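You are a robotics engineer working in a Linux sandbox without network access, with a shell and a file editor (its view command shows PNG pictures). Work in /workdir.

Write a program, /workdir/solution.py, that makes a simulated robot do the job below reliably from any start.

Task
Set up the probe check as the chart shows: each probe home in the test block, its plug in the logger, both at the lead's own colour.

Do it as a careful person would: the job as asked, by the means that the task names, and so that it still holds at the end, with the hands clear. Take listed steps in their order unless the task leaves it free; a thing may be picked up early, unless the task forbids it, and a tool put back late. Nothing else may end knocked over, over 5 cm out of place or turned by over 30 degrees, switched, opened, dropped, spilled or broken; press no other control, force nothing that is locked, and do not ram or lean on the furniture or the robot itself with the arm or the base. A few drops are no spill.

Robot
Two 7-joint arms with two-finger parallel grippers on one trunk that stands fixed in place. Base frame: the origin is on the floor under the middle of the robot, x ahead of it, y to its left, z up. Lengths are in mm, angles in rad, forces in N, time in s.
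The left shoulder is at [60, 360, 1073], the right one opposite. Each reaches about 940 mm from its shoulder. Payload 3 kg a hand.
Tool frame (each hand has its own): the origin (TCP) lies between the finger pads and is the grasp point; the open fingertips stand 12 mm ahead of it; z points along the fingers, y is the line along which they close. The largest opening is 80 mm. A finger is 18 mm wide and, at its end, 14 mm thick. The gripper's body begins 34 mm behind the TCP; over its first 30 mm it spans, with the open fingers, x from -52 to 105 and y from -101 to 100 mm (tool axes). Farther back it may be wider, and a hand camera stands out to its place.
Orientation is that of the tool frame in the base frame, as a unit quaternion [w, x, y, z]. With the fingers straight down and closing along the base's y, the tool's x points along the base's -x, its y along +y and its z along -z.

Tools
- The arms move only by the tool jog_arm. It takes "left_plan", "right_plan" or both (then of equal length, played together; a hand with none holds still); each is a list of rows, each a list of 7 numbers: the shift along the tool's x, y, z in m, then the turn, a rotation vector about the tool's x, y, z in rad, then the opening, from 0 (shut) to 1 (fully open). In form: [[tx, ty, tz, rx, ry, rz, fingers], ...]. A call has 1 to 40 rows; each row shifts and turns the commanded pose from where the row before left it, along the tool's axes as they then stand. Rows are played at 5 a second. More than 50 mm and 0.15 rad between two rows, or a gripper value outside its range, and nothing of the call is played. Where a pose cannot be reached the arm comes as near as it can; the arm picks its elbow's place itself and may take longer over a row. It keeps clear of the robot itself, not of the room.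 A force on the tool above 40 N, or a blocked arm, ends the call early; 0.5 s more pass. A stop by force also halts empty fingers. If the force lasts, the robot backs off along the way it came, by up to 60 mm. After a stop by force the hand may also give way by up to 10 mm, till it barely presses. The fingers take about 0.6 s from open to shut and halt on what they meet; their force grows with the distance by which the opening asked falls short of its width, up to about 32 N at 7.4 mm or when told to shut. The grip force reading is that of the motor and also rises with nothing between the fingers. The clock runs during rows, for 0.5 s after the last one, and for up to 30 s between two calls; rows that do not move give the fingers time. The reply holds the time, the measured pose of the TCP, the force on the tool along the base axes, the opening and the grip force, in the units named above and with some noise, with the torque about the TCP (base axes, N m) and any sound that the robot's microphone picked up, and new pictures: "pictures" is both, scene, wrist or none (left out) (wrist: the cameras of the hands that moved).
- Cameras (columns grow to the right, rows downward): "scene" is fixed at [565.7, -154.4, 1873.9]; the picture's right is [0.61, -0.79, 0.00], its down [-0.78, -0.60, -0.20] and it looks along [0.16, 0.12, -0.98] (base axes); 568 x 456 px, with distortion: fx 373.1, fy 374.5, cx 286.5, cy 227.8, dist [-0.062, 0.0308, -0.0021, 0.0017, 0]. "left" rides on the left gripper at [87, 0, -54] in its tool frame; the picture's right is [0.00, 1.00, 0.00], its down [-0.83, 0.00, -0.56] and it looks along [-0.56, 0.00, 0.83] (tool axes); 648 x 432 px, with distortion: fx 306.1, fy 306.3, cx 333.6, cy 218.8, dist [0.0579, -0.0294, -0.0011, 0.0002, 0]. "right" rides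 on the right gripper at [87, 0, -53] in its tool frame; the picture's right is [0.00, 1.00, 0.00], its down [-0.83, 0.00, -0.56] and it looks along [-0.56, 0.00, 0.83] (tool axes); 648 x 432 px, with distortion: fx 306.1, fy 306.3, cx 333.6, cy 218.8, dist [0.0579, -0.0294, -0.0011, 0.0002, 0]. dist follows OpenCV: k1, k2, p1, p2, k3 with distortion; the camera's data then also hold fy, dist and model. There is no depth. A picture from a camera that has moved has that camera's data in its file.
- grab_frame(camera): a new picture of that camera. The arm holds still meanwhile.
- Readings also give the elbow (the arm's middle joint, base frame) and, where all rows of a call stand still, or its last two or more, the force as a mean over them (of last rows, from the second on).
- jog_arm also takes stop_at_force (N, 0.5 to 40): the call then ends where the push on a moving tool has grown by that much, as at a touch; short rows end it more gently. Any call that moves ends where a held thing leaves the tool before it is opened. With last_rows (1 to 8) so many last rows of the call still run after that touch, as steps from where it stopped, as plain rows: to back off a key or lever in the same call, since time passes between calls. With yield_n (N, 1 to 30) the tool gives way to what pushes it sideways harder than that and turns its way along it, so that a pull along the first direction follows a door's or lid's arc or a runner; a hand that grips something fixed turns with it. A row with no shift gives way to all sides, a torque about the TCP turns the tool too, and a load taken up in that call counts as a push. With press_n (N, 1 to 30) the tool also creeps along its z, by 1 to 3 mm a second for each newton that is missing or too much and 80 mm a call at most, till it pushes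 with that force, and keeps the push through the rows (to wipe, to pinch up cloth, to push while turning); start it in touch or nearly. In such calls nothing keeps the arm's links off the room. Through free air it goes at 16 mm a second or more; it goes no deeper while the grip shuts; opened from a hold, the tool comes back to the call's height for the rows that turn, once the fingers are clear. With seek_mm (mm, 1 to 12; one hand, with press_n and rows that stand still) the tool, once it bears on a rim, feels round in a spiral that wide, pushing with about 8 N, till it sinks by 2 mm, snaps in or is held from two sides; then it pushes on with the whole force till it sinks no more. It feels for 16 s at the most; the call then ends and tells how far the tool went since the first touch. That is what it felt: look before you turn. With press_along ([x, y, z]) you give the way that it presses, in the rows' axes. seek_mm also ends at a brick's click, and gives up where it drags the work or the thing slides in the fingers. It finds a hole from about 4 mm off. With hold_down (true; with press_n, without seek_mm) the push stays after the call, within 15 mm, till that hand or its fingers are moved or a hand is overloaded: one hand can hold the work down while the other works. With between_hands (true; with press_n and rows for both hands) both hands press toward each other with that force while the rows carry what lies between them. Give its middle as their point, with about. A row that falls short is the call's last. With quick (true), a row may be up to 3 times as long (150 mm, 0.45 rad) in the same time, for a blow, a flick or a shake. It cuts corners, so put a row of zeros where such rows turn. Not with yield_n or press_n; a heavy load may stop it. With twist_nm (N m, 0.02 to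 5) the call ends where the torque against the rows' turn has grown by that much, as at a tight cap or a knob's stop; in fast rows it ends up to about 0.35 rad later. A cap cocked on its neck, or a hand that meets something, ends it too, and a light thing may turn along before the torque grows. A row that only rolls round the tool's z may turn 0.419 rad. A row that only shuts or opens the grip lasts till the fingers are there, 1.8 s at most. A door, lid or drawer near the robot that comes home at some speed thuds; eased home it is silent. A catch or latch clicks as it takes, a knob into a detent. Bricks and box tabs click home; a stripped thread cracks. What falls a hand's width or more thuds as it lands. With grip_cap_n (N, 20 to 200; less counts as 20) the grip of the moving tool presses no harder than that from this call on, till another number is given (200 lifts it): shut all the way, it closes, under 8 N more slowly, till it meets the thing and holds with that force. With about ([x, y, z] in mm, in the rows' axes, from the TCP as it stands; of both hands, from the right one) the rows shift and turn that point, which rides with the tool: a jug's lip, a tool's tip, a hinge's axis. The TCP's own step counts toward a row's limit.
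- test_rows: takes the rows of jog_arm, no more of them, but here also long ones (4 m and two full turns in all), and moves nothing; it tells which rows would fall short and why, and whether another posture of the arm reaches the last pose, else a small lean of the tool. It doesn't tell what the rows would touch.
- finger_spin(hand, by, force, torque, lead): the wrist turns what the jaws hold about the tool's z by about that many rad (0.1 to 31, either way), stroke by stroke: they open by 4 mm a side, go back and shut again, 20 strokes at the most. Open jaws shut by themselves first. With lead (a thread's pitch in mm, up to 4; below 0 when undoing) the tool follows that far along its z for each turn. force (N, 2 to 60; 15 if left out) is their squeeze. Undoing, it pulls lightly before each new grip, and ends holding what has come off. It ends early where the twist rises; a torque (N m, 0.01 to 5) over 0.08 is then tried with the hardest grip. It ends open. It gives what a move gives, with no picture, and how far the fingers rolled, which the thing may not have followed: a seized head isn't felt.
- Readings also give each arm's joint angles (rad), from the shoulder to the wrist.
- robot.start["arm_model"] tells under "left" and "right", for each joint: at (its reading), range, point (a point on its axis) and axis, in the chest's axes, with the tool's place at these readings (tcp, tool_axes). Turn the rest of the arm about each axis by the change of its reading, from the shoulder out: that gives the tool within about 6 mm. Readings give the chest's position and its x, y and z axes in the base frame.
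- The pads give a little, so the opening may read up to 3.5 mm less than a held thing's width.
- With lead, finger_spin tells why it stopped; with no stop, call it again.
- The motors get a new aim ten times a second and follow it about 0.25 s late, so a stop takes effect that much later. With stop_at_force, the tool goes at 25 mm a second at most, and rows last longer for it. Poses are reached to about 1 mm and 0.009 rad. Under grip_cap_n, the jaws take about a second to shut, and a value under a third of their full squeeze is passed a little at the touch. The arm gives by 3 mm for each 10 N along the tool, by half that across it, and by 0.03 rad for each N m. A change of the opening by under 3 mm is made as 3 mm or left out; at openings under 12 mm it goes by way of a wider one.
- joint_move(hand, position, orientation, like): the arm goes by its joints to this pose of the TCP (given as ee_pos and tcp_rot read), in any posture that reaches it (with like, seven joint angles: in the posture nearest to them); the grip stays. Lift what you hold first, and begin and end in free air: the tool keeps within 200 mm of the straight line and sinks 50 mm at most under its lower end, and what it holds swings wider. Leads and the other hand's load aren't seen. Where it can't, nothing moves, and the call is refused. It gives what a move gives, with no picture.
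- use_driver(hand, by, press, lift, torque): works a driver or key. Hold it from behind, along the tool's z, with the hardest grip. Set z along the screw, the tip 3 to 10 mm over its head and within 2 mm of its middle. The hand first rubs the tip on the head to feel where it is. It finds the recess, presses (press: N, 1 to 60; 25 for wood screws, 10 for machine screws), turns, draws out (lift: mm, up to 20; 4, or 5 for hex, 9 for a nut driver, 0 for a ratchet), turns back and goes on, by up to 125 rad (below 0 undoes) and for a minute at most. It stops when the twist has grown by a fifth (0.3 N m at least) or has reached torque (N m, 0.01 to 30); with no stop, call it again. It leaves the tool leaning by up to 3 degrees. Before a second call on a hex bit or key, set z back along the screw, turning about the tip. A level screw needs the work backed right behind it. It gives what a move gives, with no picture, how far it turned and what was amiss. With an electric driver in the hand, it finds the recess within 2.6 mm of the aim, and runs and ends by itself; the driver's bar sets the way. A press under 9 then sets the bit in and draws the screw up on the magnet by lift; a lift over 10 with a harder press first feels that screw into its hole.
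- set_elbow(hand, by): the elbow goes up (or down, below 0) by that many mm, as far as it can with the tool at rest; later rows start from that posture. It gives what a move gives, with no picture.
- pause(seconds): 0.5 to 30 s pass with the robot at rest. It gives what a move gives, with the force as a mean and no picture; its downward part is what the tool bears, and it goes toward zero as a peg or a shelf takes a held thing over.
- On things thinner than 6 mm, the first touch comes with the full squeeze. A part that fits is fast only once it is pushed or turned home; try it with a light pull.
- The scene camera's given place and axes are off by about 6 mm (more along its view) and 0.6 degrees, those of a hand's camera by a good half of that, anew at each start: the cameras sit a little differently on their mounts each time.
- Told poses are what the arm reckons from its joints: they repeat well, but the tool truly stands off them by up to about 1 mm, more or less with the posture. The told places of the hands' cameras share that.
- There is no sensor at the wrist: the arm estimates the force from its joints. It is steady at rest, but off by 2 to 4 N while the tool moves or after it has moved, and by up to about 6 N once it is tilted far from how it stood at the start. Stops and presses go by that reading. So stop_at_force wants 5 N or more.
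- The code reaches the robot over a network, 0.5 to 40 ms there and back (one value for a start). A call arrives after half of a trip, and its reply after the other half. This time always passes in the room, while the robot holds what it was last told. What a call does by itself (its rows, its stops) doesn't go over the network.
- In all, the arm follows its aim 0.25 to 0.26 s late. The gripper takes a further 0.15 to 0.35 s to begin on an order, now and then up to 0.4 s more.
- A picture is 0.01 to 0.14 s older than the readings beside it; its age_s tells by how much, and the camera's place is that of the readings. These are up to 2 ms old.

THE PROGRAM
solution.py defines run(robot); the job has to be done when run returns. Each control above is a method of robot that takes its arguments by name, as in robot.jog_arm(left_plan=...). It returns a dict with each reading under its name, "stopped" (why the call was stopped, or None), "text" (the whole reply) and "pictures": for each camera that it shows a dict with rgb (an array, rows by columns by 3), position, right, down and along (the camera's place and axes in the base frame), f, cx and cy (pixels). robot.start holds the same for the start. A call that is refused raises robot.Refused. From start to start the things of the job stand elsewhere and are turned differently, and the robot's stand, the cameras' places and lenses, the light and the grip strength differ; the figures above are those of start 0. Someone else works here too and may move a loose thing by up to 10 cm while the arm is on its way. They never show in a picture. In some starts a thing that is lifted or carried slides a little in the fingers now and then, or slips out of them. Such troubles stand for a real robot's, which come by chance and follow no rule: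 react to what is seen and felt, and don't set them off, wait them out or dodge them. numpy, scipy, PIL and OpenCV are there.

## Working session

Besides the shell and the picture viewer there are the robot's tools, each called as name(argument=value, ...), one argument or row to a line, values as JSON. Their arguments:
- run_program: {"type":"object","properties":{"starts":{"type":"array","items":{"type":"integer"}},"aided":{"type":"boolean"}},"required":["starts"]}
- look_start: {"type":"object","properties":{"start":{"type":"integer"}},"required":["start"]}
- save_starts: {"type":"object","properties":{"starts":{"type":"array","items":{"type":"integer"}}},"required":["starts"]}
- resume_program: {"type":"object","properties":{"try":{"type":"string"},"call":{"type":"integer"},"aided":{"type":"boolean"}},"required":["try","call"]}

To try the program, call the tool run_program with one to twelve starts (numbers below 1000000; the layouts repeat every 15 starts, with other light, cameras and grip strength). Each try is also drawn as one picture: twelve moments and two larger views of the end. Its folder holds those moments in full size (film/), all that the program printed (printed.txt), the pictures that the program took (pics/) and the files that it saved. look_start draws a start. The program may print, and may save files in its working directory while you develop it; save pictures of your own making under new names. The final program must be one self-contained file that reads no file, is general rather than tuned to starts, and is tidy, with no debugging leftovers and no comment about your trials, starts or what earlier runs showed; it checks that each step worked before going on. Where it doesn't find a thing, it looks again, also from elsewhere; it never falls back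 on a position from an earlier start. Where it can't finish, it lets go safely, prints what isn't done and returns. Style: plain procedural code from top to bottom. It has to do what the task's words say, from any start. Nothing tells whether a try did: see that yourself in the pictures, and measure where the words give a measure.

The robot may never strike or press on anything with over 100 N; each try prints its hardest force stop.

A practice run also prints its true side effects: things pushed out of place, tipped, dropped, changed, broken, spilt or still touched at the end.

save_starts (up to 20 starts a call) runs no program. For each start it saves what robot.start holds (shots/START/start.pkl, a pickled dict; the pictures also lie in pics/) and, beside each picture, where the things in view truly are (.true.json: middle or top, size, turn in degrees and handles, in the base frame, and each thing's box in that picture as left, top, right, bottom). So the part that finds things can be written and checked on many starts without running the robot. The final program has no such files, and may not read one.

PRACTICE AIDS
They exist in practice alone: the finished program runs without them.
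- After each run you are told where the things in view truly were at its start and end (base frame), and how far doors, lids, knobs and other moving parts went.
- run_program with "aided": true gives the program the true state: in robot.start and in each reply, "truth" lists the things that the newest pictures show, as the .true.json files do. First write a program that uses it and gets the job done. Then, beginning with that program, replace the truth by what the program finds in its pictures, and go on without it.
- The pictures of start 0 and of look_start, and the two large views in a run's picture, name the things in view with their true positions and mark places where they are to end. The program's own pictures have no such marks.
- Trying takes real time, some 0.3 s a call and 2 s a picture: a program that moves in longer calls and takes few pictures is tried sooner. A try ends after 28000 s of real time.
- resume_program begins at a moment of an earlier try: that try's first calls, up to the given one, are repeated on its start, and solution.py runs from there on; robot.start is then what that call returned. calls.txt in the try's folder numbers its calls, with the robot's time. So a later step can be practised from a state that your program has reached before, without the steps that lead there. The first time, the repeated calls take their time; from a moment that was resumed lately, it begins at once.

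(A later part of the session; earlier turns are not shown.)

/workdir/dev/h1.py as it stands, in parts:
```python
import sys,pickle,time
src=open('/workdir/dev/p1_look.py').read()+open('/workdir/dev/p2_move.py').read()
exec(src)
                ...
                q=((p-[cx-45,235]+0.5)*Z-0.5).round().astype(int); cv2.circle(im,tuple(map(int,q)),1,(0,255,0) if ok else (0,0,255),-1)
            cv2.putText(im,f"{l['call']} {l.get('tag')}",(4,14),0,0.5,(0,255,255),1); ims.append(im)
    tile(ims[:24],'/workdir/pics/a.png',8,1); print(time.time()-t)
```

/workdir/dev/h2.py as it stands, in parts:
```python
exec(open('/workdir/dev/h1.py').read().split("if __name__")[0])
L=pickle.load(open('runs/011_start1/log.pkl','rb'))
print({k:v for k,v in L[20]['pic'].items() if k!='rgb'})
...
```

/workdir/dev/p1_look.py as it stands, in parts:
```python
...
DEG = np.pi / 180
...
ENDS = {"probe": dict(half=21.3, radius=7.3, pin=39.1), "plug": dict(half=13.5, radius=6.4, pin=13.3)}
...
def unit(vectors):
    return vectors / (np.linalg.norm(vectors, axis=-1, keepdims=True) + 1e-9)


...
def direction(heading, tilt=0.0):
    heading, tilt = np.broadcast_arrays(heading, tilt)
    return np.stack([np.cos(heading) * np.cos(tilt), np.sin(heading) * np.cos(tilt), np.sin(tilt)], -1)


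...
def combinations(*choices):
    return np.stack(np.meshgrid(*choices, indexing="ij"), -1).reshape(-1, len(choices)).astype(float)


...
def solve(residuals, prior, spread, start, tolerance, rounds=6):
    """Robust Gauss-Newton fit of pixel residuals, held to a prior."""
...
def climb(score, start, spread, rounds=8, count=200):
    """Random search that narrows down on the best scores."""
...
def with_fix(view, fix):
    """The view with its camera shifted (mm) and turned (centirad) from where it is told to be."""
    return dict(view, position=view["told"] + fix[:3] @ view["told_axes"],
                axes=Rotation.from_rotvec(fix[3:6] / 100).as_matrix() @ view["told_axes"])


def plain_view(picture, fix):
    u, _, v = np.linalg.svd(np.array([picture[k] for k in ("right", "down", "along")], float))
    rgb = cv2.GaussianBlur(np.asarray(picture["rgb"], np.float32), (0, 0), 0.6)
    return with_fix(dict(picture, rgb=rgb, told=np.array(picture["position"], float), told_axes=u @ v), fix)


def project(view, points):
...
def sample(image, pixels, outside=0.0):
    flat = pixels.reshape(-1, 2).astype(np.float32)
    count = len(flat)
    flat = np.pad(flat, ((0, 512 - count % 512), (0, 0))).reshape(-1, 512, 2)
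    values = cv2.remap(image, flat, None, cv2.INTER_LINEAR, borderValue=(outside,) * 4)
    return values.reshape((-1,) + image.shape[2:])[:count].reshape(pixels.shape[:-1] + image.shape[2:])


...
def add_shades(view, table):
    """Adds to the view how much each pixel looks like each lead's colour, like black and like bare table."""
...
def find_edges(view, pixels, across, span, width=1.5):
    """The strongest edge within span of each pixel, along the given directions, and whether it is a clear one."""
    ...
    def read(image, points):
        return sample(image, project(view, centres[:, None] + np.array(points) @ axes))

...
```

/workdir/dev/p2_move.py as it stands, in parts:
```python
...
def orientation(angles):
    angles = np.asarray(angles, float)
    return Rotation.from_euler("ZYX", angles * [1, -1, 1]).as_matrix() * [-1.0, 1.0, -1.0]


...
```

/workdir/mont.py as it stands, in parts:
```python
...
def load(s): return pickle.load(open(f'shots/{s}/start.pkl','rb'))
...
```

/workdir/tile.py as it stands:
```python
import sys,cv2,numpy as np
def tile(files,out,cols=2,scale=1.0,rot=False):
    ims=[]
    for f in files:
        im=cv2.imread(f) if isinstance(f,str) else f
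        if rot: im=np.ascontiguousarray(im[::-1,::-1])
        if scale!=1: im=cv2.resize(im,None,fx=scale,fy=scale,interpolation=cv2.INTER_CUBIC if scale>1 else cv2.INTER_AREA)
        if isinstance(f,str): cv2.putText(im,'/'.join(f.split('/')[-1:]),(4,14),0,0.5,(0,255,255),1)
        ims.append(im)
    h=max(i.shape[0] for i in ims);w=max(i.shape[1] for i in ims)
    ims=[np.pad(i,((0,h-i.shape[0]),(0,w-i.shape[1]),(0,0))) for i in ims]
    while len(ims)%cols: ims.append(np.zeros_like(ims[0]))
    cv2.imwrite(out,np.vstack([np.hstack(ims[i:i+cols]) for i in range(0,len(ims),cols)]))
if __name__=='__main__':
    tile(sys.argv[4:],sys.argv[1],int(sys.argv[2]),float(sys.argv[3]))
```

View /workdir/pics/a.png

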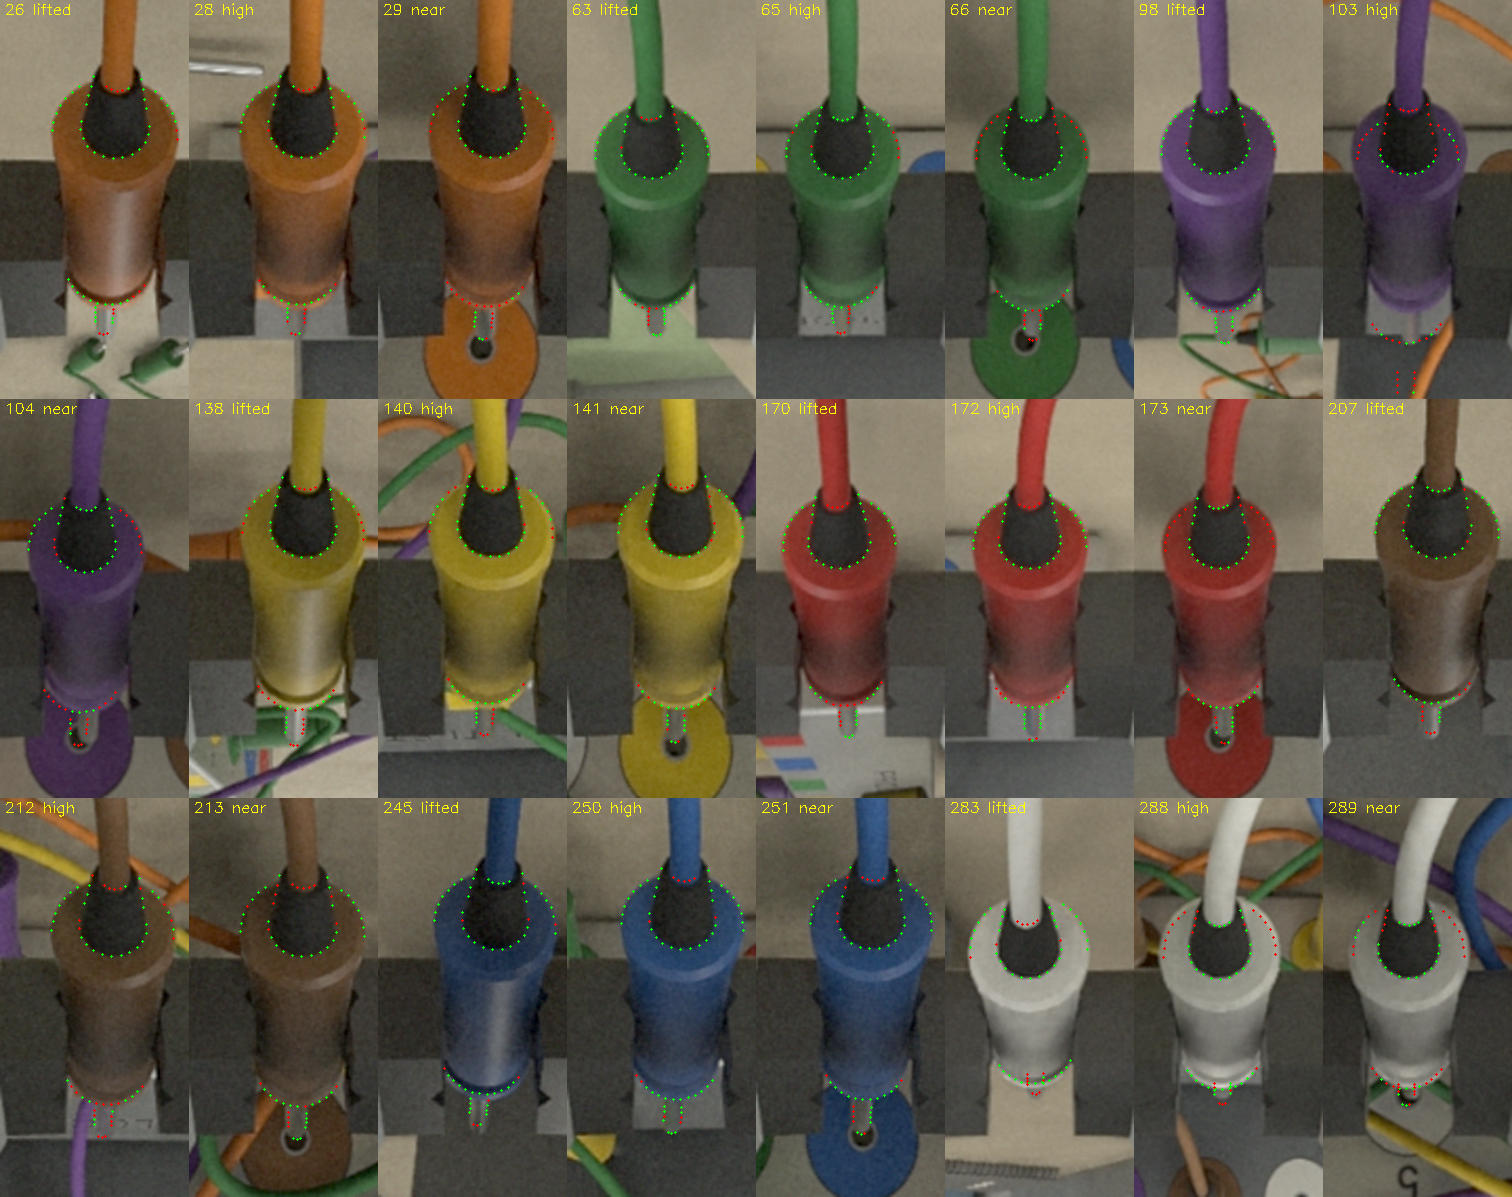

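```bash
cd /workdir && cat > dev/h3.py <<'EOF'
import sys,pickle,time
src=open('/workdir/dev/p1_look.py').read()+open('/workdir/dev/p2_move.py').read()
exec(src)
sys.path.insert(0,'/workdir')
from tile import tile
np.set_printoptions(precision=2,suppress=True,linewidth=200)
K={'probe':dict(boot=4.0,tipr=2.5,cord=10.3,rim=7.4,rims=0.9,front=1.8,pinr=1.7,tip=1.0),'plug':dict(boot=4.0,tipr=2.5,cord=10.3,rim=6.4,rims=0.9,front=0.8,pinr=1.7,tip=1.0)}
def end_outline(kind,k=None):
    k=k or K[kind]
    half, radius, pin = (ENDS[kind][k] for k in ("half", "radius", "pin"))
    marks = [(-half, k['boot'], a, 0, 0) for a in np.linspace(-95, 95, 13)]
    marks += [(-half - 10.3 * t, k['boot'] +(k['tipr']-k['boot']) * t, a, 1, 1) for t in (0.25, 0.45, 0.65, 0.85) for a in (-108, 108)]
    marks += [(k['rims'] - half, k['rim'], s * a, 0, 2) for a in np.linspace(85, 140, 8) for s in (-1, 1)]
    marks += [(-half - k['cord'], 1.75, a, 0, 3) for a in (-30, -10, 10, 30)]
    marks += [(half - k['front'], k['rim'], a, 0, 4) for a in np.linspace(-50, 50, 13)]
    if kind == "probe":
        marks += [(half + pin - d, k['pinr'], a, 1, 5) for d in (3, 6, 9, 12) for a in (-88, 88)]
        marks += [(half + pin - k['tip'], 1.5, a, 0, 6) for a in (-25, 0, 25)]
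    return np.array(marks) * [1, 1, DEG, 1, 1]

def outline_pixels(view, marks, poses):
    centres, along = poses[:, None, :3], direction(poses[:, 3], poses[:, 4])[:, None]
    side = unit(np.cross(along, view["position"] - centres))
    top = np.cross(side, along)
    station, radius, angle, lengthwise = (marks[:, i, None] for i in range(4))
    out = np.cos(angle) * top + np.sin(angle) * side
    points = centres + station * along + radius * out
    tangents = np.where(lengthwise, along + 0.146 * out * (station < 0), np.cross(along, out))
    pixels = project(view, points)
    across = unit(project(view, points + 0.2 * tangents) - pixels)[..., ::-1] * [1, -1]
    return pixels, across * np.sign(np.sum((project(view, points + 0.2 * out) - pixels) * across, -1))[..., None]

def outline_score(view, marks, poses, gap=1.5):
    pixels, across = outline_pixels(view, marks, poses)
    step = sample(view["soft"], pixels + gap * across) - sample(view["soft"], pixels - gap * across)
    step = np.where(marks[:, 4] < 2, np.maximum(step.max(-1), 0), np.linalg.norm(step, axis=-1))
    return (step / (step + 1.0)).mean(1)

def make_poses(view,kind,guess):
    half=ENDS[kind]['half']
    rear = guess[:3] - half * direction(guess[3], guess[4])
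    sight = unit(rear - view["position"]); side = unit(np.cross(direction(guess[3], guess[4]), sight))
    def poses(x):
        angles = guess[3:] + x[:, 3:]
        return np.c_[rear + x[:, :3] @ [side, np.cross(side, sight), sight] + half * direction(*angles.T), angles]
    return poses

def fit_held(view, kind, guess):
    marks = end_outline(kind); poses=make_poses(view,kind,guess)
    trials = combinations([-0.7, 0, 0.7], np.arange(-12, 12.1, 0.4), np.arange(-9, 9.1, 3), [0], np.array([-22,-10, 0, 10]) * DEG)
    x = trials[np.argmax(outline_score(view, marks[marks[:, 4] < 3], poses(trials), 2.0))]
    x, _ = climb(lambda x: outline_score(view, marks[marks[:, 4] < 4], poses(x)), x, [0.3, 0.3, 2.0, 0, 0.1], 6)
    trials = x + combinations([0], [0], [0], np.arange(-3, 3.1, 0.5) * DEG, np.arange(-8, 8.1, 0.3) * DEG)
    x = trials[np.argmax(outline_score(view, marks, poses(trials)))]
    for span in (2.2, 1.8):
        pixels, across = (v[0] for v in outline_pixels(view, marks, poses(x[None])))
        found, clear = find_edges(dict(soft=view["rgb"]/10), pixels, across, span)
        res = lambda x: np.sum((outline_pixels(view, marks, poses(x[None]))[0][0] - found) * across, 1) * clear
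        x = solve(lambda x: 4*res(x), np.zeros(5), [1, 5, 4, 0.03, 0.15], x, 2.0, 4)
    return x, poses(x[None])[0], outline_score(view,marks,poses(x[None]))[0], res(x), clear, marks, found, across

def cases(kind,runs,tags):
    for run in runs:
      for l in pickle.load(open(run+'/log.pkl','rb')):
        if l.get('tag') in tags and l['job'][0]==kind:
            view=add_shades(plain_view(l['pic'],l['fix']),l['table'])
            axes=orientation(l['pose'][1]); c=l['pose'][0]+axes@l['held'][0]; a=axes@l['held'][1]
            yield l,view,np.r_[c,np.arctan2(a[1],a[0]),np.arcsin(a[2])]

def calib(kind,runs):
    data=[]
    for l,view,guess in cases(kind,runs,('lifted',)):
        x,pose,score,res,clear,marks,found,across=fit_held(view,kind,guess)
        if abs(x[4])<2.5*DEG and score>0.7: data.append((view,make_poses(view,kind,guess),x,found,across,clear,guess))
    names=list(K[kind]); k0=np.array(list(K[kind].values()))
    def res(z):
        marks=end_outline(kind,dict(zip(names,z[:8]))); out=[]
        for i,(view,poses,x,found,across,clear,guess) in enumerate(data):
            out.append(4*np.sum((outline_pixels(view, marks, poses(z[None,8+5*i:13+5*i]))[0][0] - found) * across, 1) * clear)
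        return np.concatenate(out)
    z=solve(res,np.r_[k0,np.zeros(5*len(data))],[0.5,.5,2,.5,1,1,.5,2]+[1,0.6,0.8,0.03,0.012]*len(data),np.r_[k0,np.concatenate([d[2] for d in data])],2.0,4)
    K[kind]=dict(zip(names,z[:8].round(2))); print(kind,len(data),{k:float(v) for k,v in K[kind].items()}); print(z[8:].reshape(-1,5).mean(0)*[1,1,1,57,57],z[8:].reshape(-1,5).std(0)*[1,1,1,57,57])

def report(kind,runs,tags=('lifted','high','near')):
    ims=[]
    for l,view,guess in cases(kind,runs,tags):
            t=time.time()
            x,pose,score,res,clear,marks,_,_=fit_held(view,kind,guess)
            d=direction(pose[3],pose[4]); tip=pose[:3]+d*(ENDS[kind]['half']+ENDS[kind]['pin'])
            a=direction(guess[3],guess[4]);top = direction(guess[3], guess[4] + np.pi/2); side=np.cross(top,a)
            print(l['call'],l['hand'][0],l['job'][1][:3],l['tag'][:4],'mid',np.array([a,top])@(pose[:3]-guess[:3]),x[3:]/DEG,'tip',np.array([side,top])@(tip-view['position']),round(score,2),(clear&(abs(res)<0.6)).mean().round(2),(clear&(abs(res)<0.6))[marks[:,4]>3].mean().round(2))
            im=np.asarray(l['pic']['rgb'])[:,:,::-1]; cx=int(l['pic']['cx']); Z=2.1
            im=cv2.resize(np.ascontiguousarray(im[235:425,cx-45:cx+45]),None,fx=Z,fy=Z,interpolation=cv2.INTER_CUBIC)
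            im=(255*(im/255.)**0.7).astype(np.uint8)
            for p,ok in zip(outline_pixels(view,marks,pose[None])[0][0],clear&(abs(res)<0.6)):
                q=((p-[cx-45,235]+0.5)*Z-0.5).round().astype(int); cv2.circle(im,tuple(map(int,q)),1,(0,255,0) if ok else (0,0,255),-1)
            cv2.putText(im,f"{l['call']} {l.get('tag')}",(4,14),0,0.5,(0,255,255),1); ims.append(im)
    tile(ims[:24],'/workdir/pics/a.png',8,1); print(time.time()-t)
if __name__=='__main__':
    runs=['runs/011_start1','runs/011_start8']
    for kind in ENDS:
        calib(kind,runs); calib(kind,runs)
    report('plug',runs[1:]); report('probe',runs[1:])
EOF
python dev/h3.py
```

```text
probe 15 {'boot': 3.98, 'tipr': 2.66, 'cord': 10.28, 'rim': 7.64, 'rims': 1.01, 'front': 2.66, 'pinr': 1.94, 'tip': 0.12}
[ 0.09  0.54 -0.01  0.04  0.03] [0.3  0.5  1.   0.52 0.33]
probe 15 {'boot': 3.98, 'tipr': 2.65, 'cord': 10.25, 'rim': 7.65, 'rims': 1.01, 'front': 3.03, 'pinr': 2.02, 'tip': -0.73}
[ 0.09  0.53 -0.02  0.05  0.1 ] [0.3  0.5  1.   0.49 0.29]
plug 13 {'boot': 4.0, 'tipr': 2.69, 'cord': 10.34, 'rim': 6.69, 'rims': 1.07, 'front': 0.33, 'pinr': 1.7, 'tip': 1.0}
[ 0.3   0.82 -0.03 -0.1  -0.02] [0.6  0.69 1.22 0.34 0.35]
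plug 13 {'boot': 4.0, 'tipr': 2.69, 'cord': 10.32, 'rim': 6.7, 'rims': 1.08, 'front': 0.32, 'pinr': 1.7, 'tip': 1.0}
[ 0.3   0.82 -0.02 -0.1  -0.05] [0.6  0.69 1.22 0.34 0.36]
44 r ora lift mid [ 0.02 -0.44] [-0.57 -0.17] tip [  2.36 -41.76] 0.8 0.96 1.0
46 r ora high mid [-0.07 -0.42] [-0.49  0.04] tip [  2.58 -41.51] 0.72 0.87 0.92
47 r ora near mid [-0.55 -0.57] [-0.45 -0.14] tip [  2.29 -41.57] 0.73 0.98 0.92
80 l gre lift mid [-0.38  0.32] [-0.47 -0.19] tip [ -1.27 -44.31] 0.76 1.0 1.0
82 l gre high mid [-0.35  0.43] [0.17 0.34] tip [ -0.84 -44.09] 0.6 0.7 0.46
83 l gre near mid [-0.92  0.62] [-0.18  0.03] tip [ -1.03 -43.96] 0.63 0.85 0.69
119 l pur lift mid [-0.91 -0.07] [ 0.36 -0.07] tip [ -0.8  -44.42] 0.81 0.96 1.0
121 l pur high mid [-1.95  2.1 ] [-1.31  8.2 ] tip [ -2.21 -38.03] 0.58 0.69 0.62
122 l pur near mid [-2.3   0.12] [ 0.38 -0.18] tip [ -0.45 -44.21] 0.63 0.81 0.69
155 r yel lift mid [ 0.87 -0.44] [ 0.24 -0.59] tip [  2.43 -41.63] 0.8 0.87 0.62
157 r yel high mid [ 0.91 -0.51] [ 0.29 -0.51] tip [  2.85 -41.68] 0.78 0.87 0.77
158 r yel near mid [ 0.77 -0.34] [ 0.14 -0.43] tip [  2.74 -41.39] 0.78 0.98 0.92
188 l red lift mid [-5.31  0.03] [-0.59 -0.58] tip [ -1.14 -45.01] 0.84 1.0 1.0
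190 l red high mid [-0.01 -3.66] [-0.1  -6.35] tip [ -1.4  -51.55] 0.59 0.46 0.31
191 l red near mid [-5.76  0.3 ] [-0.73 -0.57] tip [ -1.4  -44.71] 0.74 0.94 0.92
228 r bro lift mid [ 1.   -0.72] [-0.55  0.85] tip [  2.43 -40.56] 0.77 0.94 1.0
230 r bro high mid [ 0.81 -0.83] [-0.57  1.04] tip [  2.3  -40.42] 0.61 0.85 0.77
231 r bro near mid [ 0.74 -0.66] [-0.59  0.75] tip [  2.27 -40.59] 0.65 0.94 0.92
266 r blu lift mid [ 0.38 -0.85] [0.24 0.35] tip [  2.59 -41.32] 0.82 0.96 1.0
268 r blu high mid [ 0.76 -1.  ] [0.2  0.61] tip [  2.57 -41.33] 0.66 0.83 0.92
269 r blu near mid [ 0.55 -0.89] [0.02 0.48] tip [  2.58 -41.26] 0.67 0.87 0.85
304 l whi lift mid [-4.13  0.56] [-0.3  -3.89] tip [ -1.31 -45.24] 0.79 0.85 0.46
306 l whi high mid [-5.61  1.66] [-1.13 -0.67] tip [ -1.47 -42.23] 0.74 0.65 0.31
307 l whi near mid [-4.99  0.88] [ 0.22 -3.21] tip [ -0.8  -44.29] 0.82 0.96 1.0
0.27520203590393066
26 r ora lift mid [-1.13 -0.62] [-0.05  0.03] tip [  2.31 -39.6 ] 0.81 0.95 0.88
28 r ora high mid [-1.47 -0.49] [0.35 0.04] tip [  3.07 -39.77] 0.76 0.92 0.83
29 r ora near mid [-1.38 -0.79] [0.28 0.14] tip [  3.03 -39.76] 0.75 0.92 0.88
63 l gre lift mid [0.7 0.4] [ 0.14 -0.68] tip [ -1.02 -42.47] 0.8 0.94 0.88
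65 l gre high mid [1.35 0.5 ] [-0.45 -0.58] tip [ -1.46 -42.34] 0.74 0.94 0.88
66 l gre near mid [0.97 0.95] [-0.31  0.05] tip [ -1.23 -41.26] 0.73 0.88 0.75
98 l pur lift mid [-0.92  0.31] [0.59 0.56] tip [ -0.18 -41.14] 0.77 0.94 0.83
103 l pur high mid [-0.18  0.43] [-0.13  0.63] tip [ -1.13 -40.74] 0.7 0.8 0.58
104 l pur near mid [-0.7   0.75] [-0.02  1.39] tip [ -1.06 -39.68] 0.72 0.95 0.88
138 r yel lift mid [ 0.17 -0.85] [-0.03  0.24] tip [  2.36 -40.63] 0.81 0.89 0.88
140 r yel high mid [-1.   -0.05] [0.26 1.34] tip [  2.87 -38.69] 0.75 0.75 0.62
141 r yel near mid [-1.44  0.07] [0.43 0.98] tip [  2.84 -39.04] 0.78 0.82 0.62
170 l red lift mid [-0.91  0.49] [0.77 0.08] tip [ -0.01 -42.62] 0.8 0.91 0.79
172 l red high mid [-0.79  0.76] [0.01 0.61] tip [ -0.85 -41.72] 0.78 0.78 0.42
173 l red near mid [-0.82  0.8 ] [0.23 1.13] tip [ -0.52 -40.91] 0.78 0.92 0.79
207 r bro lift mid [-0.34 -0.48] [ 0.05 -0.11] tip [  2.72 -40.85] 0.75 0.86 0.71
212 r bro high mid [-0.57 -0.35] [0.12 0.17] tip [  2.65 -40.58] 0.7 0.86 0.71
213 r bro near mid [-1.21 -0.04] [0.19 0.67] tip [  2.52 -39.44] 0.68 0.75 0.58
245 r blu lift mid [ 0.26 -0.58] [-1.03  0.18] tip [ -1.49 -41.12] 0.75 0.86 0.67
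250 r blu high mid [-0.46 -0.47] [-0.15  0.47] tip [  2.67 -40.45] 0.72 0.86 0.62
251 r blu near mid [-0.86  0.24] [-0.4   1.25] tip [  2.14 -39.34] 0.73 0.86 0.79
283 l whi lift mid [-3.11  0.64] [ 0.48 -0.2 ] tip [ -0.41 -31.95] 0.77 0.86 0.71
288 l whi high mid [-3.32  1.25] [-0.06  0.72] tip [ -1.13 -30.51] 0.81 0.86 0.75
289 l whi near mid [-3.    1.42] [-0.03  0.78] tip [ -0.92 -30.67] 0.75 0.82 0.71
0.26496243476867676
```

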